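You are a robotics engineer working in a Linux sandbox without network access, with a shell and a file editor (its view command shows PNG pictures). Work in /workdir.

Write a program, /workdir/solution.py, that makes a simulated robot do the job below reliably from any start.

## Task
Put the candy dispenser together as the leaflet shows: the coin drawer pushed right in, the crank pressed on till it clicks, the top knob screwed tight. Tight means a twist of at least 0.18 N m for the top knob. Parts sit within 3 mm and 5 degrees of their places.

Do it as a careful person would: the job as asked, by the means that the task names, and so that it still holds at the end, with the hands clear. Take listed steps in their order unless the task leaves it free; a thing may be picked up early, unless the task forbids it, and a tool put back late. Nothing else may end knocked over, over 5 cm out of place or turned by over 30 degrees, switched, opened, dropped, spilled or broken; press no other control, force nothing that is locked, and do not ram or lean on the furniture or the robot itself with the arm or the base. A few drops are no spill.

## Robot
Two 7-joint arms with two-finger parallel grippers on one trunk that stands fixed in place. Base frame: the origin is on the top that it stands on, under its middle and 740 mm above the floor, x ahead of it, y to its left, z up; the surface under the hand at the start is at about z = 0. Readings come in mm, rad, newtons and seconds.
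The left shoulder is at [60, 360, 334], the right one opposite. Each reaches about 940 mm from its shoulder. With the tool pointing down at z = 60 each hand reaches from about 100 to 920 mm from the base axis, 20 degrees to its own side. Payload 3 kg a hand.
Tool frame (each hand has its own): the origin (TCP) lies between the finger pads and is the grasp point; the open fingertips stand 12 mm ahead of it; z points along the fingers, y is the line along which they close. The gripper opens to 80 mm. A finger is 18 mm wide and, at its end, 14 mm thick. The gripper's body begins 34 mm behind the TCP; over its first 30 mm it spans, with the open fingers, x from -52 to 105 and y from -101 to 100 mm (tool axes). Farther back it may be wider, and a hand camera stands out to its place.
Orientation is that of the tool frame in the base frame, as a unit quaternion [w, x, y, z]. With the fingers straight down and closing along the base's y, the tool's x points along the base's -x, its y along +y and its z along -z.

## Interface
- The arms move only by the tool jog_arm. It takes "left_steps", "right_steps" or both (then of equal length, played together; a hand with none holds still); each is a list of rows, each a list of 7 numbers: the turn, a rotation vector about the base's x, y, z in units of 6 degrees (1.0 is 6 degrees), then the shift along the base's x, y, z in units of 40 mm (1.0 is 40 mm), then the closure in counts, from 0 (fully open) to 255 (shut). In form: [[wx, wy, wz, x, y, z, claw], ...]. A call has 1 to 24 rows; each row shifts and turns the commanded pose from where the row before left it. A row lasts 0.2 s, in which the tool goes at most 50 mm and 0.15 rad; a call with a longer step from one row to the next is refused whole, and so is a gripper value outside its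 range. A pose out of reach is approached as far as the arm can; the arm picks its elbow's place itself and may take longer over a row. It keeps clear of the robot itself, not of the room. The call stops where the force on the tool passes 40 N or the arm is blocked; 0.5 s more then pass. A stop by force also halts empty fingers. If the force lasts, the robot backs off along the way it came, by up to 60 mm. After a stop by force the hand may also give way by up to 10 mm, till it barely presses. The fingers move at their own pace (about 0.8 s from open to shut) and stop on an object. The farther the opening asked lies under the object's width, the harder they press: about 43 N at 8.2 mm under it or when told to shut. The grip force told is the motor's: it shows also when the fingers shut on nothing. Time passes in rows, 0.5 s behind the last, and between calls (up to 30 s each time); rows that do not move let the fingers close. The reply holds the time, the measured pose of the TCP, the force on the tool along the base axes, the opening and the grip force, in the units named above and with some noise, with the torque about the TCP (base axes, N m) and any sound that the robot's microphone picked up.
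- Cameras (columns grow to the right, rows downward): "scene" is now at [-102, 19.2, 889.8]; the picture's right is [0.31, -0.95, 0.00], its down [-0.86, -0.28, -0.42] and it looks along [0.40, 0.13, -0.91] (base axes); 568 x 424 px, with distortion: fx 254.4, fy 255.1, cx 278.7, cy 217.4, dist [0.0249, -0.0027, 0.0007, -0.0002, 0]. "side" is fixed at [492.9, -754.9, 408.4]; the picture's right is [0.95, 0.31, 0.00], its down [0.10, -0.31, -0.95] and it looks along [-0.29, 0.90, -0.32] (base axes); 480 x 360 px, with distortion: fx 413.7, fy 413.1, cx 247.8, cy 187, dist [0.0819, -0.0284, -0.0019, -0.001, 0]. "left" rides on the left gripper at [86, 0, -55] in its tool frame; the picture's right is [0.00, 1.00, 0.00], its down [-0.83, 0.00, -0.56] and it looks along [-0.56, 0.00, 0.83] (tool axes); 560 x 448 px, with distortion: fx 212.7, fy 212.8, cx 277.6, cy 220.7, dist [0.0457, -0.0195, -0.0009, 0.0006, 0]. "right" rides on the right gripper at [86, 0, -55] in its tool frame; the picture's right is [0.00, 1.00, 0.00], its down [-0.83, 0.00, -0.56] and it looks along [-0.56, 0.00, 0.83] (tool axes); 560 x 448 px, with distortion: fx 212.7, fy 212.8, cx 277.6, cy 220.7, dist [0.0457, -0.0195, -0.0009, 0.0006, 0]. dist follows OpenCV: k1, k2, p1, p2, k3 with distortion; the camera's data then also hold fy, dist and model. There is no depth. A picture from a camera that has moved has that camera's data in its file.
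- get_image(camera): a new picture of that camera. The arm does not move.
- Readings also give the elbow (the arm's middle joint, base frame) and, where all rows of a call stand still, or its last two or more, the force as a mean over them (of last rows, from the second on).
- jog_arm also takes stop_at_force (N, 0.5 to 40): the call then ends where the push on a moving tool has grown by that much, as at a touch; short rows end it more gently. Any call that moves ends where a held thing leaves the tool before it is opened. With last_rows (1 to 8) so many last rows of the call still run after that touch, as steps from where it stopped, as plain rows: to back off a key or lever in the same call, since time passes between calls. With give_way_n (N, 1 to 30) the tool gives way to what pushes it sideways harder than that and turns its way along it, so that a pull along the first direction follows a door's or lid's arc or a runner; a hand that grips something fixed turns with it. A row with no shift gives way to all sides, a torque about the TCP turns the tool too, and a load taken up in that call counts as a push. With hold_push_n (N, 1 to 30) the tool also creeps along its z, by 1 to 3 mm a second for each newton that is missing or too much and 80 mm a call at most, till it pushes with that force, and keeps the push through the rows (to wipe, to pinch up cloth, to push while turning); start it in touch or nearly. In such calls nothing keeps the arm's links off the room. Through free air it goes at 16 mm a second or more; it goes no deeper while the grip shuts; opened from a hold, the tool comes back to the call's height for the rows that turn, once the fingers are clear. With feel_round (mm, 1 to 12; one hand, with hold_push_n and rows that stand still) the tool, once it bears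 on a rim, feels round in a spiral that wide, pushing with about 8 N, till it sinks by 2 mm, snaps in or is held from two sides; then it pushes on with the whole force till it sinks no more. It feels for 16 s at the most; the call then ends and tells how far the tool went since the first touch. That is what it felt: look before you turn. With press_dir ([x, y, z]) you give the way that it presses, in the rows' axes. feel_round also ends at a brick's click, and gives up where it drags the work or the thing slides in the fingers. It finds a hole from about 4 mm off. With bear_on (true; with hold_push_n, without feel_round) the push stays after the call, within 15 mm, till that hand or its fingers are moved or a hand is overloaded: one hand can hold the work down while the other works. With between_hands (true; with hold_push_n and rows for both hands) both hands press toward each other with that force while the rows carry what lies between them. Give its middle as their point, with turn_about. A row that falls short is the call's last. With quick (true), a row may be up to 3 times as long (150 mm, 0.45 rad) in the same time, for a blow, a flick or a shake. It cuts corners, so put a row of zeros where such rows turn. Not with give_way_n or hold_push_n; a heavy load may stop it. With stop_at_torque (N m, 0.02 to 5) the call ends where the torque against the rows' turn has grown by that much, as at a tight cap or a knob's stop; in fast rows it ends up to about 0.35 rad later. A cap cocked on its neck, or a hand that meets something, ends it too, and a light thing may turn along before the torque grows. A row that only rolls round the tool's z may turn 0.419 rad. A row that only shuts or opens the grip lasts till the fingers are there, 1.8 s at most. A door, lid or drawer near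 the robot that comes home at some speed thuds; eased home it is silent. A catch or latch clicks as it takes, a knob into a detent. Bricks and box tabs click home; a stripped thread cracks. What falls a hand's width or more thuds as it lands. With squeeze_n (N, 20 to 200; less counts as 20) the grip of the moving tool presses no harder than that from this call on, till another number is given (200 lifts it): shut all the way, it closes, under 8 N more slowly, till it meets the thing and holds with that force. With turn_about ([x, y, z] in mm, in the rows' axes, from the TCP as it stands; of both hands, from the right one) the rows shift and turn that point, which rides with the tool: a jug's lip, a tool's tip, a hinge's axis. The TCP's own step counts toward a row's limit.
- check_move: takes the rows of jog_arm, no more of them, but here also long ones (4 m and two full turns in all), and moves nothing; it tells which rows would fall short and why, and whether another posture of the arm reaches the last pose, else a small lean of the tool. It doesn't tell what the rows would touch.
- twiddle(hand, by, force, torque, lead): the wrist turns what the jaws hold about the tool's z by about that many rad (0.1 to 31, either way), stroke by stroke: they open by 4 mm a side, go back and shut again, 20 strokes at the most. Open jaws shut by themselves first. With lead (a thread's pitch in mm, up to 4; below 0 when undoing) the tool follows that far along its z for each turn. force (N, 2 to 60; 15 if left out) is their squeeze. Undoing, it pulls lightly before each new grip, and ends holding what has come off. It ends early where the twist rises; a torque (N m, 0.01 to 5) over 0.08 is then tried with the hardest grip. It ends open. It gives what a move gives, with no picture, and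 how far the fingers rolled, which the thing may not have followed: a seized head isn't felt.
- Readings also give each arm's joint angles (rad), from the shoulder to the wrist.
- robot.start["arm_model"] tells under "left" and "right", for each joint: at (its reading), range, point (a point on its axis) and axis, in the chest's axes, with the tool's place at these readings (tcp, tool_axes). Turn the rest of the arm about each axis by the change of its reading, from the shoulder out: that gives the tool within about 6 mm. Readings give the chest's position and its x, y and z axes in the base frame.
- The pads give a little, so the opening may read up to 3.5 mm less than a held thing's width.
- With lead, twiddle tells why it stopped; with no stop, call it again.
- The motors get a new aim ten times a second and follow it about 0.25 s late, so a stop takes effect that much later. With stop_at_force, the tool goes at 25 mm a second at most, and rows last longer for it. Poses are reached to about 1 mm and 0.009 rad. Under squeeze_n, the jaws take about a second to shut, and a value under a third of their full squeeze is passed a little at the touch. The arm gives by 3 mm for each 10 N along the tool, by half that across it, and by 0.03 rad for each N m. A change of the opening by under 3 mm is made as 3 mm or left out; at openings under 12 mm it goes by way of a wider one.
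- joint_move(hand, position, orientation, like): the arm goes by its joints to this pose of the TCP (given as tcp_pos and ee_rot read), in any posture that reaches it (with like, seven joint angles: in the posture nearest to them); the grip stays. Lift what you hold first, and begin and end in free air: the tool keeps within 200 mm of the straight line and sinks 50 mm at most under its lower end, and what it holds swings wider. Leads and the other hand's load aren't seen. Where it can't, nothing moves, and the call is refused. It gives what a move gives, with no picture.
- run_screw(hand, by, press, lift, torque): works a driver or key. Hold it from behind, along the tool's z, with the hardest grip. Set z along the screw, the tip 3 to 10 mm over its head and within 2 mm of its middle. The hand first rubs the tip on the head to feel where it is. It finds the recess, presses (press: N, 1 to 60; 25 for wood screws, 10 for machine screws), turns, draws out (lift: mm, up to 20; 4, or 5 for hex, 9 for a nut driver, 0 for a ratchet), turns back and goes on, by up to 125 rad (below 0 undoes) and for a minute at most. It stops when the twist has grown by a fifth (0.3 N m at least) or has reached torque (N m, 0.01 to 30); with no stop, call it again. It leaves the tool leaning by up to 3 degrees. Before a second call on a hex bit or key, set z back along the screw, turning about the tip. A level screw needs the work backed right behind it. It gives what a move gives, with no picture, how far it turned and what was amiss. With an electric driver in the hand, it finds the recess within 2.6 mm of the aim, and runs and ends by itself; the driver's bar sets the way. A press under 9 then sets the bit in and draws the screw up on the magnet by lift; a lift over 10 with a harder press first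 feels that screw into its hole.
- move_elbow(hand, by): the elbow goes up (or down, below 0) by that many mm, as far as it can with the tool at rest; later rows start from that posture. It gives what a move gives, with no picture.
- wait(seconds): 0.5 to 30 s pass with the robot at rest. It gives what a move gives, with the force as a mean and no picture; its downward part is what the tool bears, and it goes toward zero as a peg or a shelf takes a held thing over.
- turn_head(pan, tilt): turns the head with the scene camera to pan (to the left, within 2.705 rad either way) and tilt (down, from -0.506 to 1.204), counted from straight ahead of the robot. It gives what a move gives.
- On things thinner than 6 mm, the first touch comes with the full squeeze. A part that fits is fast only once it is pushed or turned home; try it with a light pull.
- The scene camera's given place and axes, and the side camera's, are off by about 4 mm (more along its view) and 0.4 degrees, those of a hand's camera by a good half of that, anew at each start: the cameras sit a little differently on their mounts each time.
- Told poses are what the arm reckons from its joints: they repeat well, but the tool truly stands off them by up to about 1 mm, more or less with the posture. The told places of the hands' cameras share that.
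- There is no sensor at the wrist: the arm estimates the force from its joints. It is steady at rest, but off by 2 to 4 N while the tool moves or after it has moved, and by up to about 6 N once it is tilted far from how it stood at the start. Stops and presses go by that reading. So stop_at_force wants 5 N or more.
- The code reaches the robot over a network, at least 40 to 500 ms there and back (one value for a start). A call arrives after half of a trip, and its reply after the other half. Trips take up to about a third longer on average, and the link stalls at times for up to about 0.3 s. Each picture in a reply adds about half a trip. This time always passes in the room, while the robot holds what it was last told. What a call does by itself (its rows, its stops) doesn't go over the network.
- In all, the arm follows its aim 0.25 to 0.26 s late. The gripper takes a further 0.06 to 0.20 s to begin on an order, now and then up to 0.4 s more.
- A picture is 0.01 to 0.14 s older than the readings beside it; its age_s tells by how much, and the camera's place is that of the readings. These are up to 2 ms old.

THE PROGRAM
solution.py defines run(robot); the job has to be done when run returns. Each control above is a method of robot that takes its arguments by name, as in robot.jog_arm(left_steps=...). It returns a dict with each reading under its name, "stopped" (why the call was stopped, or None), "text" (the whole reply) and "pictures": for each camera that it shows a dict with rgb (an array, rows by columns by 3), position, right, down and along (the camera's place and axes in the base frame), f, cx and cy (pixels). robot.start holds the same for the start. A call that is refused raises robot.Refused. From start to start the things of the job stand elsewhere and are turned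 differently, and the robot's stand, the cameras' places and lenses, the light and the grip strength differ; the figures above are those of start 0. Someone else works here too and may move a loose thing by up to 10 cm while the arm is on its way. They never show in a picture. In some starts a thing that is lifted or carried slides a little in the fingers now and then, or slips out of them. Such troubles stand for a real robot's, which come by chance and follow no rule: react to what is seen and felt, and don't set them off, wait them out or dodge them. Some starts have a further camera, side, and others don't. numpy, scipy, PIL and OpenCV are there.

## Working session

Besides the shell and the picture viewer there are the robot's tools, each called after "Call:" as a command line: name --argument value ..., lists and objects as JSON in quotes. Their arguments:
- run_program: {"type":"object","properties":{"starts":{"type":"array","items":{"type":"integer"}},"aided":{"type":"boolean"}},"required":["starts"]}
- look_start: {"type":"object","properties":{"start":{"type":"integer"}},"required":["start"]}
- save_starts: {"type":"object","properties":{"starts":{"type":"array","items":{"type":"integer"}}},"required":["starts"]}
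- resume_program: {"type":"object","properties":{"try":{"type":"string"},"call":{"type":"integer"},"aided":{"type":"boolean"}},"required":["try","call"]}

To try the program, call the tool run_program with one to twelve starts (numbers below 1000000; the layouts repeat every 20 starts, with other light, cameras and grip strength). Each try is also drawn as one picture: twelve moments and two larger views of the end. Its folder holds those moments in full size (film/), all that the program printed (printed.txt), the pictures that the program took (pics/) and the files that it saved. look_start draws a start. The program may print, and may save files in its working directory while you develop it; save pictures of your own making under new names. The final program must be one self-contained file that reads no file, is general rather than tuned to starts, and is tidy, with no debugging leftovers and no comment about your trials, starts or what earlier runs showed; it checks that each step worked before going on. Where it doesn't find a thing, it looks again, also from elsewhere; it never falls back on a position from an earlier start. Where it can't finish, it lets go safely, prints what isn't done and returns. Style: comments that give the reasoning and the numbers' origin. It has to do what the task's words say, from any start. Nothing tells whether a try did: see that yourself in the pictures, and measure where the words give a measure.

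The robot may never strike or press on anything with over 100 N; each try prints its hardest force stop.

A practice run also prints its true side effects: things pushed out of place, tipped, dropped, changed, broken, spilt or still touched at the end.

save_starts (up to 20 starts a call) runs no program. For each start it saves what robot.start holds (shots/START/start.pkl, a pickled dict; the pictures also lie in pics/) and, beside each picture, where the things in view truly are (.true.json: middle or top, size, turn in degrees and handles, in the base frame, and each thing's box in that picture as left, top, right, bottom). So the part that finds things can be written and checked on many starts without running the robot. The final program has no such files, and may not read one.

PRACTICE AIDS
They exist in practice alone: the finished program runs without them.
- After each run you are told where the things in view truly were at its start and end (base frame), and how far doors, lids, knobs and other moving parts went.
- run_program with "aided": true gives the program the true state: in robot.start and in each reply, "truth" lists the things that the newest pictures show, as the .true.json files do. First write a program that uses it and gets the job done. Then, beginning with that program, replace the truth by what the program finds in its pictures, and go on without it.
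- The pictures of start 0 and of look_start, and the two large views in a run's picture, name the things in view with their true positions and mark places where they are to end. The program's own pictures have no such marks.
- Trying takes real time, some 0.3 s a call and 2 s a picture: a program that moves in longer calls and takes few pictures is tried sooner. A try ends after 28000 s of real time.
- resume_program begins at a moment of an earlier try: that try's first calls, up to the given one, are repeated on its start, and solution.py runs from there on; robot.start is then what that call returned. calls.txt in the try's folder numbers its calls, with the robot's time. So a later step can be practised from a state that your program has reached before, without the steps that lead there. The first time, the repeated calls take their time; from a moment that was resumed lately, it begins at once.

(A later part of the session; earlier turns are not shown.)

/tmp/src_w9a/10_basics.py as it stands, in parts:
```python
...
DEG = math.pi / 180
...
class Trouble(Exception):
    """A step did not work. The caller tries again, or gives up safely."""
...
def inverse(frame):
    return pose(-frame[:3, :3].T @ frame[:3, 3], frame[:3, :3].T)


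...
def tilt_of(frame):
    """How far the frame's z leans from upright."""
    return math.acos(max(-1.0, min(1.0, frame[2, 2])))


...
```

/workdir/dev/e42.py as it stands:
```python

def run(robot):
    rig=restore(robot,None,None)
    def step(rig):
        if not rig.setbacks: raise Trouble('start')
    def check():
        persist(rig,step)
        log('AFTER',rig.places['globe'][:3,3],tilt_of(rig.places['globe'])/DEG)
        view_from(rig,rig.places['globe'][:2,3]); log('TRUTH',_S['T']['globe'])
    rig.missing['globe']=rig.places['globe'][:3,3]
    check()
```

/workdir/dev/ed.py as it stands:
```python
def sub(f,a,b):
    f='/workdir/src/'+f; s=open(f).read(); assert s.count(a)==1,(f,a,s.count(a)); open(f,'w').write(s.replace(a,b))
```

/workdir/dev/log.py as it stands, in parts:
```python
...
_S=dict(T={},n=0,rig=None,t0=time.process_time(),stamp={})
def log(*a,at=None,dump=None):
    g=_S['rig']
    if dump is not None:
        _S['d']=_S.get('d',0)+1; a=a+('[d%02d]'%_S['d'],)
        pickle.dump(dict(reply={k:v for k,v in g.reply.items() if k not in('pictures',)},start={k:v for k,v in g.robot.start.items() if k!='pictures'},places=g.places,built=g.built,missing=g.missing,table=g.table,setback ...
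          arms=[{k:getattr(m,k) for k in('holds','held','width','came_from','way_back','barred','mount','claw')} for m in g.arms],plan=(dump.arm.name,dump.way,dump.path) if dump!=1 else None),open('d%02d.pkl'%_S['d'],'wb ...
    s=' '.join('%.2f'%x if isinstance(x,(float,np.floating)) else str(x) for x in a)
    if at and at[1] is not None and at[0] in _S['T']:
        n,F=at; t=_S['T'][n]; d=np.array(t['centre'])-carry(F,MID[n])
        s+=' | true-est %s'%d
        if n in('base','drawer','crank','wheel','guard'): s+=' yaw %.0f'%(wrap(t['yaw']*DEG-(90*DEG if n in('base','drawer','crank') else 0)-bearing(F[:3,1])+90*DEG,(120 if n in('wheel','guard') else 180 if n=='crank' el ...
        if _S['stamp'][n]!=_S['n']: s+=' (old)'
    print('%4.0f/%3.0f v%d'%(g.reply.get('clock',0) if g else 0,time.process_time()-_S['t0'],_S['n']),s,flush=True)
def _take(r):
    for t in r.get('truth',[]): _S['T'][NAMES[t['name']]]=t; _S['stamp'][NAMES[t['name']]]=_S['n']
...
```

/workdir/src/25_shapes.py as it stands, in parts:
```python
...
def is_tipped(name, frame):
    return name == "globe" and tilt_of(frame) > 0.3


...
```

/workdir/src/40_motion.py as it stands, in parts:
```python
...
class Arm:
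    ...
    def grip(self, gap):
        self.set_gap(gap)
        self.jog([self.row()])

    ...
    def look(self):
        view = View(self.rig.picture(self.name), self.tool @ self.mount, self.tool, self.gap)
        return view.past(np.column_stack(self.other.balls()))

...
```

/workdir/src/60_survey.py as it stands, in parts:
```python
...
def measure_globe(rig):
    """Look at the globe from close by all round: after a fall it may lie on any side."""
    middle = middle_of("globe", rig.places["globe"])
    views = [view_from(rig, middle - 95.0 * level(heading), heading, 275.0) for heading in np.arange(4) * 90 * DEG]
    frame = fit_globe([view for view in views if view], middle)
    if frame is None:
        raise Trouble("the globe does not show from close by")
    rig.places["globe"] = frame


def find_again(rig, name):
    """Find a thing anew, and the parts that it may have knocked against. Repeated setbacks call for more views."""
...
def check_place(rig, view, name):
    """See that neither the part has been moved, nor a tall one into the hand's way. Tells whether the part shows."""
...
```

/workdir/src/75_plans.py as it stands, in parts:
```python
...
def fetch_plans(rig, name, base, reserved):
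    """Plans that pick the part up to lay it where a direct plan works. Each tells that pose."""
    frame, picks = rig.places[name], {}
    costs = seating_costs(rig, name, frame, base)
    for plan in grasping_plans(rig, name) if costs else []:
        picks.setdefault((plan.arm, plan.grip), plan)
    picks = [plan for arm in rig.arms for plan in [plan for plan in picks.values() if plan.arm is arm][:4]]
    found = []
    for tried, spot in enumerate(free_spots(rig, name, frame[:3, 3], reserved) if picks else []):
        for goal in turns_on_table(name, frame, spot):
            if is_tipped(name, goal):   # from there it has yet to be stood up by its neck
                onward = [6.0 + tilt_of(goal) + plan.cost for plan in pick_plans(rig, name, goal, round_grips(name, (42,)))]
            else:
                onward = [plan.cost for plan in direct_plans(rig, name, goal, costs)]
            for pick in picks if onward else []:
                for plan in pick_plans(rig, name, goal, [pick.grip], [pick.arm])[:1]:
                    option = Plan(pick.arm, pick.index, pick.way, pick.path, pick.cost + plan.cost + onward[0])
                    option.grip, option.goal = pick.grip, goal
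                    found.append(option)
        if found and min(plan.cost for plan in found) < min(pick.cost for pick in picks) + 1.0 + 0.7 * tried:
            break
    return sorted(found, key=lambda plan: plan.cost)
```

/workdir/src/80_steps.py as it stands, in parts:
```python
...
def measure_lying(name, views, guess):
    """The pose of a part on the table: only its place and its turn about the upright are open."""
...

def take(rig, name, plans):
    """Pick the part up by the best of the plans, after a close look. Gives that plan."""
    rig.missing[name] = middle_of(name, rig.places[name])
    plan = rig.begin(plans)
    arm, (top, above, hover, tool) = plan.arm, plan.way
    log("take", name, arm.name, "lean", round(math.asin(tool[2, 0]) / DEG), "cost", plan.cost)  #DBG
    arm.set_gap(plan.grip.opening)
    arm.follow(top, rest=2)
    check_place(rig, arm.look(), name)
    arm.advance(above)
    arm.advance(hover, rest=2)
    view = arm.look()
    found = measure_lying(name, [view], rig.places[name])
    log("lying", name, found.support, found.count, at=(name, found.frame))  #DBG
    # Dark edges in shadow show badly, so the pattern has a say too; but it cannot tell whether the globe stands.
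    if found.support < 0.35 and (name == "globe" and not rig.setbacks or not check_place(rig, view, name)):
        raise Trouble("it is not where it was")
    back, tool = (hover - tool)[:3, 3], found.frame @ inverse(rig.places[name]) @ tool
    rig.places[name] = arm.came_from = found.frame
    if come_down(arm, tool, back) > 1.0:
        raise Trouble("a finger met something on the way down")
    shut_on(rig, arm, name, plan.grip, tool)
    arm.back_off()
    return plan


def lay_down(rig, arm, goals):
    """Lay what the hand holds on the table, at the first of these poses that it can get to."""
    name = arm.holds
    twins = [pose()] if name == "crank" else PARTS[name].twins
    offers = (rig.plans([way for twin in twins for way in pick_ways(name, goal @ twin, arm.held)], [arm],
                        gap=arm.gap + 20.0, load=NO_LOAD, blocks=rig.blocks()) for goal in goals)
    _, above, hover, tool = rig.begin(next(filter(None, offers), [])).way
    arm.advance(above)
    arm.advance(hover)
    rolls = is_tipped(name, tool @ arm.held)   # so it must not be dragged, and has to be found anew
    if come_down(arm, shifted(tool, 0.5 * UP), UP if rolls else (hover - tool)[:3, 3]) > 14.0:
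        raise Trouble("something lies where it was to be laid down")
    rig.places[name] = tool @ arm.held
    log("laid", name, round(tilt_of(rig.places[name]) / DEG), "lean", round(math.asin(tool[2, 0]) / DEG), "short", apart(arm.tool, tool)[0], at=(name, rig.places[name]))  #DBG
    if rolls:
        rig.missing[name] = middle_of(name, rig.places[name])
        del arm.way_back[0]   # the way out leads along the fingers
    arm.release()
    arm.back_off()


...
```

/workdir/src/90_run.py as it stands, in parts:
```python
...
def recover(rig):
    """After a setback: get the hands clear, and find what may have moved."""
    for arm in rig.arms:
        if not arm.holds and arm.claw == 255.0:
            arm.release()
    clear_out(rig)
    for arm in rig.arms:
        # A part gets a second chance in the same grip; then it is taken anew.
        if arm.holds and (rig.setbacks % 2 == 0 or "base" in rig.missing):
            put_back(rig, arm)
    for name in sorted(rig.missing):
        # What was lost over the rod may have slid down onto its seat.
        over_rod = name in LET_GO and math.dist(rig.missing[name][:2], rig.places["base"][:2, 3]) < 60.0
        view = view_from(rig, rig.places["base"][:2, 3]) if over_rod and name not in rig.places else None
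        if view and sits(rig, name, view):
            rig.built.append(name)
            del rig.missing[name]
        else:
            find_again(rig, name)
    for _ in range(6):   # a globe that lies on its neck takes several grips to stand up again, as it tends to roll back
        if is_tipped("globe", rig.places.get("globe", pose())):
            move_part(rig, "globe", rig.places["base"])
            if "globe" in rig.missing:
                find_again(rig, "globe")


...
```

Call:
resume_program --try "039_start140" --call 646 --aided true

```text
start 140: the program crashed; ended at 2066 s after 380 calls; force stops 0; side effects: none; picture: runs/041_start140/film.png
truly, at the start (base frame, mm): candy dispenser base middle [402.0, 8.0, 134.0], turned -79.0 degrees; dispensing wheel middle [105.0, 510.0, 11.0], turned 14.0 degrees; guard plate middle [224.0, -260.0, 9.0], turned -94.0 degrees; globe gasket middle [135.0, 20.0, 5.0], turned -177.0 degrees; dispenser globe middle [439.0, 307.0, 53.0], turned -180.0 degrees; top ring middle [371.0, -134.0, 6.0], turned -91.0 degrees; dispenser dome middle [386.0, 570.0, 14.0], turned 58.0 degrees; coin drawer middle [301.0, 313.0, 11.0], turned -11.0 degrees; dispenser crank middle [285.0, -102.0, 14.0], turned -115.0 degrees; top knob middle [69.0, -169.0, 13.0], turned 148.0 degrees; leaflet middle [593.0, -85.0, 133.0], turned -91.0 degrees
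truly, at the end (base frame, mm): candy dispenser base middle [402.0, 8.0, 134.0], turned -79.0 degrees; dispensing wheel middle [105.0, 510.0, 11.0], turned 14.0 degrees; guard plate middle [224.0, -260.0, 9.0], turned -94.0 degrees; globe gasket middle [135.0, 20.0, 5.0], turned -177.0 degrees; dispenser globe middle [614.0, 380.0, 60.0], turned -142.0 degrees; top ring middle [371.0, -134.0, 6.0], turned -91.0 degrees; dispenser dome middle [386.0, 571.0, 14.0], turned 58.0 degrees; coin drawer middle [301.0, 313.0, 11.0], turned -11.0 degrees; dispenser crank middle [285.0, -102.0, 14.0], turned -115.0 degrees; top knob middle [69.0, -169.0, 13.0], turned 148.0 degrees
426 v48 find globe 0.65 | true-est [1.6 4.6 7.5]
1788/426 v49 lying globe 0.20 362 | true-est [ 1.9 -2.9 -0.6]
1788/426 v49 find globe 0.06 | true-est [ 10.6 -10.4   7.5]
1788/426 v49 SETBACK it is not where it was [d07]
1796/426 v50 find dome 0.88 | true-est [-1.  1.  0.]
1796/428 v50 find drawer 0.82 | true-est [-4.4 -3.8  0. ] yaw -1
1796/429 v50 find globe 0.88 | true-est [ 5.  -4.   7.5]
1834/440 v54 axis 4 0.25 0.58 0.21 [(0.4, 85, -55), (0.29, 90, -60), (0.28, 85, -50), (0.27, 85, -60), (0.26, 100, -55), (0.26, 80, 130)]
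1866/498 v54 take globe left lean 41 cost 24.90
1868/498 v55 find globe 0.68 | true-est [-1.5  4.1  7.5]
1871/498 v56 lying globe 0.22 362 | true-est [ 3.7 -6.2 -0.5]
1871/498 v56 find globe 0.04 | true-est [10.5 -4.9  7.5]
1871/498 v56 SETBACK it is not where it was [d08]
1880/499 v57 find dome 0.88 | true-est [-4.  1.  0.]
1880/501 v57 find drawer 0.82 | true-est [-7.4 -3.8  0. ] yaw -1
1880/501 v57 find globe 0.87 | true-est [ 5.  -1.   7.5]
1919/512 v61 axis 4 0.20 0.57 0.19 [(0.39, 85, -55), (0.29, 90, -60), (0.29, 85, -50), (0.28, 85, -60), (0.25, 110, 125), (0.25, 110, 115)]
1951/569 v61 take globe left lean 65 cost 24.79
1953/569 v62 find globe 0.66 | true-est [-1.   5.   7.5]
1957/569 v63 lying globe 0.20 362 | true-est [ 4.1 -4.9 -0.6]
1957/569 v63 find globe 0.04 | true-est [11.  -7.   7.5]
1957/569 v63 SETBACK it is not where it was [d09]
1983/573 v68 find dome 0.94 | true-est [-1.  4.  0.]
1983/575 v68 find drawer 0.86 | true-est [-1.4 -0.8  0. ] yaw -1
1983/576 v68 find globe 0.87 | true-est [ 5.  -1.   7.5]
2029/587 v72 axis 4 0.20 0.57 0.17 [(0.38, 85, -55), (0.29, 85, -50), (0.28, 90, -60), (0.26, 85, -60), (0.25, 110, 125), (0.24, 80, 130)]
2061/645 v72 take globe left lean 65 cost 24.61
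2062/645 v73 find globe 0.65 | true-est [1.4 1.  7.5]
2066/645 v74 lying globe 0.21 362 | true-est [ 1.9 -3.4 -0.6]
2066/645 v74 find globe 0.03 | true-est [-55.6 -26.    7.5]
2066/645 v74 SETBACK it is not where it was [d10]
Traceback (most recent call last):
  File "solution.py", line 2698, in run
    check()
    ~~~~~^^
  File "solution.py", line 2694, in check
    persist(rig,step)
    ~~~~~~~^^^^^^^^^^
  File "solution.py", line 2588, in persist
    raise Trouble(reason)
<run_path>.Trouble: it is not where it was
```

```bash
cd /workdir && python3 - <<'E'
exec(open('/workdir/dev/ed.py').read())
sub('80_steps.py','''def take(rig, name, plans):
''','''def look_closely(rig, arm, name):
    """The part's pose as seen from just before the grip. A tipped globe has just been measured from all round."""
    if is_tipped(name, rig.places[name]):
        return rig.places[name]
    view = arm.look()
    found = measure_lying(name, [view], rig.places[name])
    log("lying", name, found.support, found.count, at=(name, found.frame))  #DBG
    # Dark edges in shadow show badly, so the pattern has a say too; but it cannot tell whether the globe stands.
    if found.support < 0.35 and (name == "globe" and not rig.setbacks or not check_place(rig, view, name)):
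        raise Trouble("it is not where it was")
    return found.frame


def take(rig, name, plans):
''')
sub('80_steps.py','''    view = arm.look()
    found = measure_lying(name, [view], rig.places[name])
    log("lying", name, found.support, found.count, at=(name, found.frame))  #DBG
    # Dark edges in shadow show badly, so the pattern has a say too; but it cannot tell whether the globe stands.
    if found.support < 0.35 and (name == "globe" and not rig.setbacks or not check_place(rig, view, name)):
        raise Trouble("it is not where it was")
    back, tool = (hover - tool)[:3, 3], found.frame @ inverse(rig.places[name]) @ tool
    rig.places[name] = arm.came_from = found.frame
''','''    frame = look_closely(rig, arm, name)
    back, tool = (hover - tool)[:3, 3], frame @ inverse(rig.places[name]) @ tool
    rig.places[name] = arm.came_from = frame
''')
sub('60_survey.py','''    rig.places["globe"] = frame
''','''    rig.places["globe"] = frame
    log("globe", round(tilt_of(frame) / DEG), _S["T"].get("globe", {}).get("tilt"), at=("globe", frame))  #DBG
''')
sub('75_plans.py','''        if found and min(plan.cost for plan in found) < min(pick.cost for pick in picks) + 1.0 + 0.7 * tried:
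''','''        if found and (tried > 4 or min(plan.cost for plan in found) < min(pick.cost for pick in picks) + 1.0 + 0.7 * tried):
''')
E
./build.sh dev/log.py dev/state.py dev/res.py dev/e42.py
```

```text
(no output)
```

Call:
resume_program --try "039_start140" --call 646 --aided true

```text
start 140: the program ran to its end; ended at 1485 s after 105 calls; force stops 0; side effects: none; picture: runs/042_start140/film.png
truly, at the start (base frame, mm): candy dispenser base middle [402.0, 8.0, 134.0], turned -79.0 degrees; dispensing wheel middle [105.0, 510.0, 11.0], turned 14.0 degrees; guard plate middle [224.0, -260.0, 9.0], turned -94.0 degrees; globe gasket middle [135.0, 20.0, 5.0], turned -177.0 degrees; dispenser globe middle [439.0, 307.0, 53.0], turned -180.0 degrees; top ring middle [371.0, -134.0, 6.0], turned -91.0 degrees; dispenser dome middle [386.0, 570.0, 14.0], turned 58.0 degrees; coin drawer middle [301.0, 313.0, 11.0], turned -11.0 degrees; dispenser crank middle [285.0, -102.0, 14.0], turned -115.0 degrees; top knob middle [69.0, -169.0, 13.0], turned 148.0 degrees; leaflet middle [593.0, -85.0, 133.0], turned -91.0 degrees
truly, at the end (base frame, mm): candy dispenser base middle [402.0, 8.0, 134.0], turned -79.0 degrees; dispensing wheel middle [105.0, 510.0, 11.0], turned 14.0 degrees; guard plate middle [224.0, -260.0, 9.0], turned -94.0 degrees; globe gasket middle [135.0, 20.0, 5.0], turned -177.0 degrees; dispenser globe middle [599.0, 310.0, 53.0], turned -115.0 degrees; top ring middle [371.0, -134.0, 6.0], turned -91.0 degrees; dispenser dome middle [386.0, 571.0, 14.0], turned 58.0 degrees; coin drawer middle [301.0, 313.0, 11.0], turned -11.0 degrees; dispenser crank middle [285.0, -102.0, 14.0], turned -115.0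 degrees; top knob middle [69.0, -169.0, 13.0], turned 148.0 degrees
1265/  0 v0 SETBACK start [d01]
1268/  1 v1 find dome 0.90 | true-est [-1.  1.  0.]
1268/  3 v1 find drawer 0.84 | true-est [-4.4 -3.8  0. ] yaw -1
1268/  3 v1 find globe 0.84 | true-est [2.  2.  7.5]
1306/ 13 v5 axis 4 0.28 0.51 0.21 [(0.4, 85, -55), (0.29, 90, -60), (0.27, 95, -60), (0.27, 90, -50), (0.27, 85, -60), (0.26, 70, -55)]
1306/ 13 v5 globe 84 84 | true-est [-0.3  0.6 -0.6]
1337/ 41 v5 take globe left lean 61 cost 24.99
1338/ 41 v6 find globe 0.66 | true-est [1.7 4.7 7.5]
1367/ 42 v6 laid globe 84 lean 41 short 0.93 | true-est [-1.4  3.6 -0.6]
1377/ 42 v7 find dome 0.87 | true-est [-4.  1.  0.]
1377/ 44 v7 find drawer 0.87 | true-est [-4.4 -3.8  0. ] yaw -1
1377/ 44 v7 find globe 0.88 | true-est [-3.  -2.   7.5]
1413/ 54 v11 axis 4 0.10 0.51 0.17 [(0.41, 85, -125), (0.34, 85, -120), (0.3, 85, -130), (0.28, 80, -115), (0.28, 70, -125), (0.26, 80, -130)]
1413/ 54 v11 globe 84 84 | true-est [-0.5 -0.3 -0.5]
1446/ 99 v11 take globe left lean 54 cost 4.64
1448/ 99 v12 find globe 0.77 | true-est [-7.2 -9.9  7.5]
1477/100 v12 laid globe 0 lean -14 short 6.88 | true-est [  5.  -11.    6.5]
1482/100 v12 AFTER [590. 330.   0.] 0.00
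1485/100 v13 TRUTH {'name': 'dispenser globe', 'centre': [599.0, 310.0, 53.0], 'size': [121.0, 121.0, 105.0], 'yaw': -115.0, 'tilt': 0, 'foot_top_z': [0.0, 105.0]}
```

```bash
cd /workdir && python3 - <<'E'
exec(open('/workdir/dev/ed.py').read())
sub('80_steps.py','''    rolls = is_tipped(name, tool @ arm.held)   # so it must not be dragged, and has to be found anew
''','''    rolls = is_tipped(name, arm.came_from)   # so it must not be dragged, and has to be found anew
''')
sub('90_run.py','''            if "globe" in rig.missing:
                find_again(rig, "globe")
''','''            find_again(rig, "globe")
''')
s=open('/workdir/dev/log.py').read()
s=s.replace("""    print('%4.0f/%3.0f v%d'%(g.reply.get('clock',0) if g else 0,time.process_time()-_S['t0'],_S['n']),s,flush=True)
""","""    s='%4.0f/%3.0f v%d '%(g.reply.get('clock',0) if g else 0,time.process_time()-_S['t0'],_S['n'])+s
    open('log.txt','a').write(s+'\\n')
    if a[0] in ('SETBACK','END','AFTER','TRUTH'): print(s[:150],flush=True)
""")
open('/workdir/dev/log.py','w').write(s)
E
rm -rf /tmp/src_w10a; cp -r src /tmp/src_w10a; ./build.sh dev/log.py; df -h /workdir | tail -1; du -sh runs
```

```text
/dev/vda        252G  3.9G   78G   5% /
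2.2G	runs
```

Call:
run_program --starts '[141,142,143,144,146,147,148,149]' --aided true

```text
start 141: the program ran to its end; ended at 504 s after 252 calls; force stops 0; side effects: none; picture: runs/043_start141/film.png
truly, at the start (base frame, mm): candy dispenser base middle [398.0, 371.0, 134.0], turned -81.0 degrees; dispensing wheel middle [254.0, 275.0, 11.0], turned -144.0 degrees; guard plate middle [75.0, -183.0, 9.0], turned -11.0 degrees; globe gasket middle [139.0, 104.0, 5.0], turned -41.0 degrees; dispenser globe middle [491.0, 203.0, 53.0], turned -100.0 degrees; top ring middle [260.0, -47.0, 6.0], turned 128.0 degrees; dispenser dome middle [367.0, 620.0, 14.0], turned -140.0 degrees; coin drawer middle [129.0, 558.0, 11.0], turned 108.0 degrees; dispenser crank middle [308.0, -328.0, 9.0], turned 31.0 degrees; top knob middle [416.0, -130.0, 13.0], turned -111.0 degrees; leaflet middle [594.0, -120.0, 133.0], turned -90.0 degrees
truly, at the end (base frame, mm): candy dispenser base middle [398.0, 372.0, 134.0], turned 135.0 degrees; dispensing wheel middle [254.0, 275.0, 11.0], turned -144.0 degrees; guard plate middle [75.0, -183.0, 9.0], turned -11.0 degrees; globe gasket middle [139.0, 104.0, 5.0], turned -41.0 degrees; dispenser globe middle [491.0, 203.0, 53.0], turned -100.0 degrees; top ring middle [260.0, -47.0, 6.0], turned 128.0 degrees; dispenser dome middle [367.0, 620.0, 14.0], turned -140.0 degrees; coin drawer middle [427.0, 399.0, 20.0], turned 135.0 degrees; dispenser crank middle [487.0, -148.0, 13.0], turned 69.0 degrees; top knob middle [591.0, 539.0, 13.0], turned 6.0 degrees; leaflet middle [594.0, -120.0, 133.0], turned -90.0 degrees
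 134/ 47 v11 SETBACK it slipped out of the fingers [d01]
 277/ 66 v23 SETBACK it slipped out of the fingers [d02]
 360/ 90 v27 SETBACK no arm can get there [d03]
 365/ 98 v28 SETBACK no arm can get there [d04]
 397/107 v33 SETBACK no arm can get there [d05]
 408/114 v34 SETBACK no arm can get there [d06]
 418/121 v35 SETBACK no arm can get there [d07]
 449/131 v40 SETBACK no arm can get there [d08]
 462/138 v41 SETBACK no arm can get there [d09]
 471/145 v42 SETBACK no arm can get there [d10]
 504/155 v47 SETBACK no arm can get there [d11]
Not done: putting on the crank, putting on the dispensing wheel, putting on the guard plate, putting on the globe gasket, putting on the globe, putting on the top ring, putting on the dome, putting on the top knob, tightening the knob. It failed because no arm can get there.
 504/155 v47 END

start 142: the program ran to its end; ended at 976 s after 426 calls; force stops 0; side effects: none; picture: runs/043_start142/film.png
truly, at the start (base frame, mm): candy dispenser base middle [221.0, 138.0, 134.0], turned 24.0 degrees; dispensing wheel middle [211.0, 299.0, 11.0], turned 98.0 degrees; guard plate middle [63.0, -184.0, 9.0], turned -179.0 degrees; globe gasket middle [184.0, -17.0, 5.0], turned 113.0 degrees; dispenser globe middle [479.0, 302.0, 53.0], turned -159.0 degrees; top ring middle [393.0, 1.0, 6.0], turned -62.0 degrees; dispenser dome middle [453.0, 538.0, 14.0], turned -121.0 degrees; coin drawer middle [237.0, 600.0, 11.0], turned 103.0 degrees; dispenser crank middle [345.0, -187.0, 9.0], turned 75.0 degrees; top knob middle [293.0, 9.0, 13.0], turned -34.0 degrees; leaflet middle [592.0, -123.0, 133.0], turned -89.0 degrees
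truly, at the end (base frame, mm): candy dispenser base middle [360.0, 149.0, 134.0], turned -92.0 degrees; dispensing wheel middle [363.0, 150.0, 111.0], turned 28.0 degrees; guard plate middle [363.0, 150.0, 131.0], turned 150.0 degrees; globe gasket middle [362.0, 149.0, 127.0], turned 159.0 degrees; dispenser globe middle [362.0, 150.0, 178.0], turned -71.0 degrees; top ring middle [362.0, 150.0, 229.0], turned -20.0 degrees; dispenser dome middle [362.0, 149.0, 245.0], turned -176.0 degrees; coin drawer middle [320.0, 151.0, 20.0], turned -92.0 degrees; dispenser crank middle [290.0, 152.0, 72.0], turned -92.0 degrees; top knob middle [363.0, 149.0, 271.0], turned -22.0 degrees
The candy dispenser is put together.
 976/102 v69 END

start 143: the program ran to its end; ended at 877 s after 396 calls; force stops 0; side effects: none; picture: runs/043_start143/film.png
truly, at the start (base frame, mm): candy dispenser base middle [202.0, 175.0, 134.0], turned 30.0 degrees; dispensing wheel middle [200.0, 322.0, 11.0], turned 5.0 degrees; guard plate middle [371.0, 90.0, 9.0], turned -128.0 degrees; globe gasket middle [147.0, 20.0, 5.0], turned -13.0 degrees; dispenser globe middle [463.0, 273.0, 53.0], turned -91.0 degrees; top ring middle [337.0, -142.0, 6.0], turned 37.0 degrees; dispenser dome middle [406.0, 436.0, 14.0], turned 154.0 degrees; coin drawer middle [164.0, 571.0, 11.0], turned 47.0 degrees; dispenser crank middle [75.0, -180.0, 9.0], turned 104.0 degrees; top knob middle [190.0, -196.0, 13.0], turned -113.0 degrees; leaflet middle [548.0, -196.0, 133.0], turned -91.0 degrees
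truly, at the end (base frame, mm): candy dispenser base middle [261.0, 179.0, 134.0], turned 0.0 degrees; dispensing wheel middle [261.0, 182.0, 111.0], turned -118.0 degrees; guard plate middle [261.0, 181.0, 131.0], turned -121.0 degrees; globe gasket middle [262.0, 182.0, 127.0], turned 6.0 degrees; dispenser globe middle [261.0, 183.0, 178.0], turned 0.0 degrees; top ring middle [262.0, 182.0, 229.0], turned 50.0 degrees; dispenser dome middle [261.0, 181.0, 245.0], turned -52.0 degrees; coin drawer middle [262.0, 139.0, 20.0], turned 0.0 degrees; dispenser crank middle [262.0, 109.0, 72.0], turned 0.0 degrees; top knob middle [261.0, 182.0, 271.0], turned -24.0 degrees
The candy dispenser is put together.
 877/101 v64 END

start 144: the program ran to its end; ended at 1336 s after 554 calls; force stops 1, the hardest at 40 N; side effects: none; picture: runs/043_start144/film.png
truly, at the start (base frame, mm): candy dispenser base middle [160.0, -149.0, 134.0], turned 34.0 degrees; dispensing wheel middle [238.0, 32.0, 11.0], turned 132.0 degrees; guard plate middle [354.0, -512.0, 9.0], turned 179.0 degrees; globe gasket middle [210.0, -329.0, 5.0], turned 95.0 degrees; dispenser globe middle [459.0, 7.0, 53.0], turned 1.0 degrees; top ring middle [398.0, -381.0, 6.0], turned 2.0 degrees; dispenser dome middle [497.0, 208.0, 14.0], turned 88.0 degrees; coin drawer middle [177.0, 244.0, 11.0], turned 37.0 degrees; dispenser crank middle [167.0, -604.0, 9.0], turned 148.0 degrees; top knob middle [109.0, -455.0, 13.0], turned -147.0 degrees; leaflet middle [594.0, -420.0, 133.0], turned -90.0 degrees
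truly, at the end (base frame, mm): candy dispenser base middle [156.0, -146.0, 134.0], turned 91.0 degrees; dispensing wheel middle [154.0, -146.0, 111.0], turned 89.0 degrees; guard plate middle [154.0, -146.0, 131.0], turned -23.0 degrees; globe gasket middle [154.0, -146.0, 127.0], turned 71.0 degrees; dispenser globe middle [155.0, -146.0, 178.0], turned -12.0 degrees; top ring middle [155.0, -146.0, 229.0], turned 170.0 degrees; dispenser dome middle [154.0, -145.0, 245.0], turned 38.0 degrees; coin drawer middle [197.0, -145.0, 20.0], turned 91.0 degrees; dispenser crank middle [226.0, -144.0, 72.0], turned 91.0 degrees; top knob middle [154.0, -146.0, 271.0], turned -87.0 degrees
 365/ 69 v25 SETBACK the left arm did not get where it was sent [d01]
 377/ 72 v27 SETBACK no arm can get there [d07]
 581/ 83 v39 SETBACK the guard plate has been moved [d09]
1038/119 v76 SETBACK its bore missed the rod [d10]
1062/120 v78 SETBACK its bore missed the rod [d11]
The candy dispenser is put together.
1336/126 v85 END

start 146: the program ran to its end; ended at 1140 s after 435 calls; force stops 0; side effects: none; picture: runs/043_start146/film.png
truly, at the start (base frame, mm): candy dispenser base middle [330.0, -2.0, 134.0], turned 1.0 degrees; dispensing wheel middle [141.0, -73.0, 11.0], turned 64.0 degrees; guard plate middle [298.0, -438.0, 9.0], turned 171.0 degrees; globe gasket middle [384.0, -301.0, 5.0], turned -19.0 degrees; dispenser globe middle [199.0, 156.0, 53.0], turned 155.0 degrees; top ring middle [476.0, 19.0, 6.0], turned 19.0 degrees; dispenser dome middle [418.0, 368.0, 14.0], turned -49.0 degrees; coin drawer middle [198.0, 449.0, 11.0], turned -158.0 degrees; dispenser crank middle [226.0, -242.0, 9.0], turned 22.0 degrees; top knob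 middle [230.0, -135.0, 13.0], turned -139.0 degrees; leaflet middle [566.0, -272.0, 133.0], turned -88.0 degrees
truly, at the end (base frame, mm): candy dispenser base middle [329.0, 2.0, 134.0], turned 1.0 degrees; dispensing wheel middle [329.0, 5.0, 111.0], turned 122.0 degrees; guard plate middle [329.0, 4.0, 131.0], turned -119.0 degrees; globe gasket middle [329.0, 4.0, 127.0], turned 32.0 degrees; dispenser globe middle [328.0, 3.0, 178.0], turned 126.0 degrees; top ring middle [328.0, 4.0, 229.0], turned -8.0 degrees; dispenser dome middle [329.0, 5.0, 245.0], turned -77.0 degrees; coin drawer middle [330.0, -38.0, 20.0], turned 1.0 degrees; dispenser crank middle [331.0, -68.0, 72.0], turned 1.0 degrees; top knob middle [329.0, 5.0, 271.0], turned -155.0 degrees
 747/ 98 v55 SETBACK no arm can get there [d04]
 867/109 v62 SETBACK its bore missed the rod [d05]
The candy dispenser is put together.
1140/113 v69 END

start 147: the program ran to its end; ended at 1198 s after 541 calls; force stops 0; side effects: none; picture: runs/043_start147/film.png
truly, at the start (base frame, mm): candy dispenser base middle [313.0, -169.0, 134.0], turned 76.0 degrees; dispensing wheel middle [78.0, -129.0, 11.0], turned -65.0 degrees; guard plate middle [355.0, -518.0, 9.0], turned -57.0 degrees; globe gasket middle [196.0, -416.0, 5.0], turned -74.0 degrees; dispenser globe middle [382.0, 43.0, 53.0], turned 81.0 degrees; top ring middle [391.0, -366.0, 6.0], turned 107.0 degrees; dispenser dome middle [477.0, 248.0, 14.0], turned 26.0 degrees; coin drawer middle [199.0, 167.0, 11.0], turned -103.0 degrees; dispenser crank middle [303.0, -417.0, 9.0], turned 113.0 degrees; top knob middle [258.0, -296.0, 13.0], turned 118.0 degrees; leaflet middle [597.0, -429.0,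 133.0], turned -90.0 degrees
truly, at the end (base frame, mm): candy dispenser base middle [358.0, -202.0, 134.0], turned -133.0 degrees; dispensing wheel middle [360.0, -204.0, 111.0], turned -13.0 degrees; guard plate middle [360.0, -204.0, 131.0], turned -14.0 degrees; globe gasket middle [360.0, -204.0, 127.0], turned -10.0 degrees; dispenser globe middle [360.0, -205.0, 178.0], turned 36.0 degrees; top ring middle [360.0, -205.0, 229.0], turned 155.0 degrees; dispenser dome middle [360.0, -204.0, 245.0], turned -67.0 degrees; coin drawer middle [329.0, -175.0, 20.0], turned -133.0 degrees; dispenser crank middle [308.0, -154.0, 72.0], turned -133.0 degrees; top knob middle [360.0, -204.0, 271.0], turned 106.0 degrees
 315/ 92 v23 SETBACK the globe has been moved [d01]
 343/101 v25 SETBACK the globe has been moved [d02]
 371/108 v27 SETBACK the globe has been moved [d03]
 421/119 v33 SETBACK the globe has been moved [d04]
 678/139 v56 SETBACK the globe has been moved [d05]
The candy dispenser is put together.
1198/175 v87 END

start 148: the program ran to its end; ended at 958 s after 457 calls; force stops 0; side effects: none; picture: runs/043_start148/film.png
truly, at the start (base frame, mm): candy dispenser base middle [288.0, 150.0, 134.0], turned -90.0 degrees; dispensing wheel middle [159.0, 229.0, 11.0], turned -12.0 degrees; guard plate middle [404.0, -152.0, 9.0], turned -30.0 degrees; globe gasket middle [198.0, -17.0, 5.0], turned -136.0 degrees; dispenser globe middle [511.0, 252.0, 53.0], turned -9.0 degrees; top ring middle [255.0, -204.0, 6.0], turned -141.0 degrees; dispenser dome middle [380.0, 444.0, 14.0], turned 0.0 degrees; coin drawer middle [216.0, 386.0, 11.0], turned 10.0 degrees; dispenser crank middle [125.0, -216.0, 9.0], turned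 80.0 degrees; top knob middle [343.0, 30.0, 13.0], turned -163.0 degrees; leaflet middle [583.0, -102.0, 133.0], turned -89.0 degrees
truly, at the end (base frame, mm): candy dispenser base middle [335.0, 152.0, 134.0], turned 0.0 degrees; dispensing wheel middle [334.0, 155.0, 111.0], turned 0.0 degrees; guard plate middle [334.0, 155.0, 131.0], turned 119.0 degrees; globe gasket middle [334.0, 154.0, 127.0], turned -102.0 degrees; dispenser globe middle [335.0, 155.0, 178.0], turned 50.0 degrees; top ring middle [335.0, 154.0, 229.0], turned -111.0 degrees; dispenser dome middle [335.0, 155.0, 245.0], turned -37.0 degrees; coin drawer middle [335.0, 112.0, 20.0], turned 0.0 degrees; dispenser crank middle [334.0, 82.0, 72.0], turned 0.0 degrees; top knob middle [335.0, 155.0, 271.0], turned -177.0 degrees
 225/ 92 v16 SETBACK it slipped out of the fingers [d01]
 474/117 v37 SETBACK it slid in the fingers [d03]
The candy dispenser is put together.
 958/136 v75 END

start 149: the program ran to its end; ended at 1162 s after 567 calls; force stops 0; side effects: none; picture: runs/043_start149/film.png
truly, at the start (base frame, mm): candy dispenser base middle [179.0, 26.0, 134.0], turned 102.0 degrees; dispensing wheel middle [136.0, 183.0, 11.0], turned -8.0 degrees; guard plate middle [263.0, -469.0, 9.0], turned 168.0 degrees; globe gasket middle [344.0, 43.0, 5.0], turned -99.0 degrees; dispenser globe middle [467.0, 202.0, 53.0], turned -51.0 degrees; top ring middle [357.0, -88.0, 6.0], turned -159.0 degrees; dispenser dome middle [324.0, 434.0, 14.0], turned 140.0 degrees; coin drawer middle [283.0, 266.0, 11.0], turned 116.0 degrees; dispenser crank middle [309.0, -274.0, 9.0], turned 46.0 degrees; top knob middle [207.0, -279.0, 13.0], turned -147.0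 degrees; leaflet middle [538.0, -167.0, 133.0], turned -93.0 degrees
truly, at the end (base frame, mm): candy dispenser base middle [210.0, 1.0, 134.0], turned 150.0 degrees; dispensing wheel middle [209.0, -1.0, 111.0], turned 31.0 degrees; guard plate middle [209.0, -1.0, 131.0], turned -97.0 degrees; globe gasket middle [210.0, -2.0, 127.0], turned -147.0 degrees; dispenser globe middle [210.0, -2.0, 178.0], turned -37.0 degrees; top ring middle [210.0, -1.0, 229.0], turned -54.0 degrees; dispenser dome middle [208.0, -1.0, 245.0], turned -8.0 degrees; coin drawer middle [229.0, 36.0, 20.0], turned 150.0 degrees; dispenser crank middle [245.0, 61.0, 72.0], turned 150.0 degrees; top knob middle [209.0, -1.0, 271.0], turned 173.0 degrees
 300/108 v23 SETBACK it slipped out of the fingers [d01]
 474/133 v31 SETBACK no arm can get there [d04]
 504/138 v32 SETBACK no arm can get there [d06]
The candy dispenser is put together.
1162/192 v79 END
```

```bash
cd /workdir && grep -v "find \(dome\|guard\|wheel\|gasket\|ring\|leaflet\|base\)" runs/043_start141/log.txt | cut -c1-200 | sed -n '5,62p'
```

```text
  21/ 21 v4 find crank 0.84 | true-est [-1.4 -0.4 -0. ] yaw 1
  21/ 21 v4 front [None, None, np.float64(1.0), None]
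  45/ 22 v5 front [None, None, np.float64(1.0), np.float64(1.0)]
  50/ 23 v6 front [np.float64(0.99709733976673), None, np.float64(1.0), np.float64(1.0)]
  50/ 23 v6 STEP placing the base
  50/ 23 v6 here inf
  50/ 37 v6 station [399.3 370.5] 45 [] 0.00 2.90
  70/ 38 v7 base 0.62 544 | true-est [1.  0.6 0.2] yaw 0
 104/ 42 v8 find drawer 0.83 | true-est [-1.8  4.8  0. ] yaw -2
 104/ 42 v8 find globe 0.11 | true-est [14.   5.   0.5]
 104/ 42 v8 front [None, None, None, None]
 112/ 42 v9 front [np.float64(0.0), None, None, None]
 112/ 46 v9 here 3.03
 112/ 46 v9 STEP putting on the coin drawer
 120/ 46 v9 take drawer left lean 45 cost 1.34
 121/ 47 v10 find drawer 0.89 | true-est [-0.8 -0.2  0. ] yaw -2
 125/ 47 v11 lying drawer 0.80 170 | true-est [ 1.   0.3 -0. ] yaw 0
 134/ 47 v11    > stopped in row 7 (left hand): the held thing left the tool; the commanded pose is now the measured one
 134/ 47 v11 SETBACK it slipped out of the fingers [d01]
 142/ 51 v12 find drawer 0.88 | true-est [ 1.2 -0.2  0. ] yaw -2
 148/ 51 v12 take drawer left lean 45 cost 1.66
 149/ 52 v13 find drawer 0.87 | true-est [-0.8  0.8  0. ] yaw -2
 154/ 52 v14 lying drawer 0.81 170 | true-est [ 0.7  0.6 -0. ] yaw -0
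 173/ 52 v15 base 0.63 554 | true-est [-0.   1.   0.8] yaw 1
 178/ 52 v16 base 0.61 241 | true-est [-0.2  0.9 -1. ] yaw 0
 184/ 53 v17 doorstep 0.41 [-0.   0.1  0. ] | true-est [ 0.7  0.9 -0. ] yaw 0
 184/ 53 v17 base 0.53 179 | true-est [-0.   0.6 -0.1] yaw 0
 207/ 53 v18 base 0.65 232 | true-est [-0.6  0.4 -2.1] yaw 0
 207/ 53 v18 deep 0.00 0.64 9.24 | true-est [-0.2  0.9  0.4] yaw 0
 213/ 53 v18 STEP pushing the drawer home
 216/ 53 v19 base 0.64 554 | true-est [0.3 2.2 0.2] yaw 1
 221/ 53 v20 base 0.54 216 | true-est [-0.2  0.5 -0.1] yaw 0
 234/ 53 v21 base 0.49 289 | true-est [-0.8  0.2  0.8] yaw 0
 234/ 53 v21 out 0.33 [ 6.4  3.8 -0.5] | true-est [ 0.2 -0.5  0. ] yaw 0
 238/ 53 v21 STEP putting on the crank
 256/ 65 v21 take crank left lean -27 cost 0.84
 257/ 65 v22 find crank 0.75 | true-est [ 0.1  1.4 -0. ] yaw 1
 262/ 66 v23 lying crank 0.60 57 | true-est [ 1.5 -1.7 -0. ] yaw -0
 277/ 66 v23    > heard: thud, thud
 277/ 66 v23    > stopped (left hand): the held thing left the tool; the commanded pose is now the measured one
 277/ 66 v23 SETBACK it slipped out of the fingers [d02]
 290/ 67 v24 find globe 0.35 | true-est [  8.  -10.    0.5]
 290/ 67 v24 find knob 0.89 | true-est [2. 2. 0.]
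 290/ 71 v24 find crank 0.53 | true-est [ 193. -127.   -1.] yaw -71
 299/ 72 v25 find globe 0.35 | true-est [ 5.  -7.   0.5]
 299/ 73 v25 find knob 0.95 | true-est [2. 2. 0.]
 299/ 77 v25 find crank 0.60 | true-est [ 3.6 -3.4  4. ] yaw 39
 324/ 88 v25 take knob left lean 51 cost 0.91
 326/ 88 v26 find knob 0.92 | true-est [0. 0. 0.]
 330/ 88 v27 lying knob 0.80 89 | true-est [-0.8  0.4 -0. ]
 354/ 89 v27 laid knob 0 lean 51 short 1.13 | true-est [ 1. -1. -0.]
 360/ 90 v27 SETBACK no arm can get there [d03]
 365/ 95 v28 find crank 0.80 | true-est [ 0.6 -3.4  4. ] yaw 39
 365/ 98 v28 SETBACK no arm can get there [d04]
 397/105 v33 find crank 0.78 | true-est [ 3.6 -0.4  4. ] yaw 39
 397/107 v33 SETBACK no arm can get there [d05]
 408/112 v34 find crank 0.78 | true-est [ 0.6 -0.4  4. ] yaw 39
 408/114 v34 SETBACK no arm can get there [d06]
```

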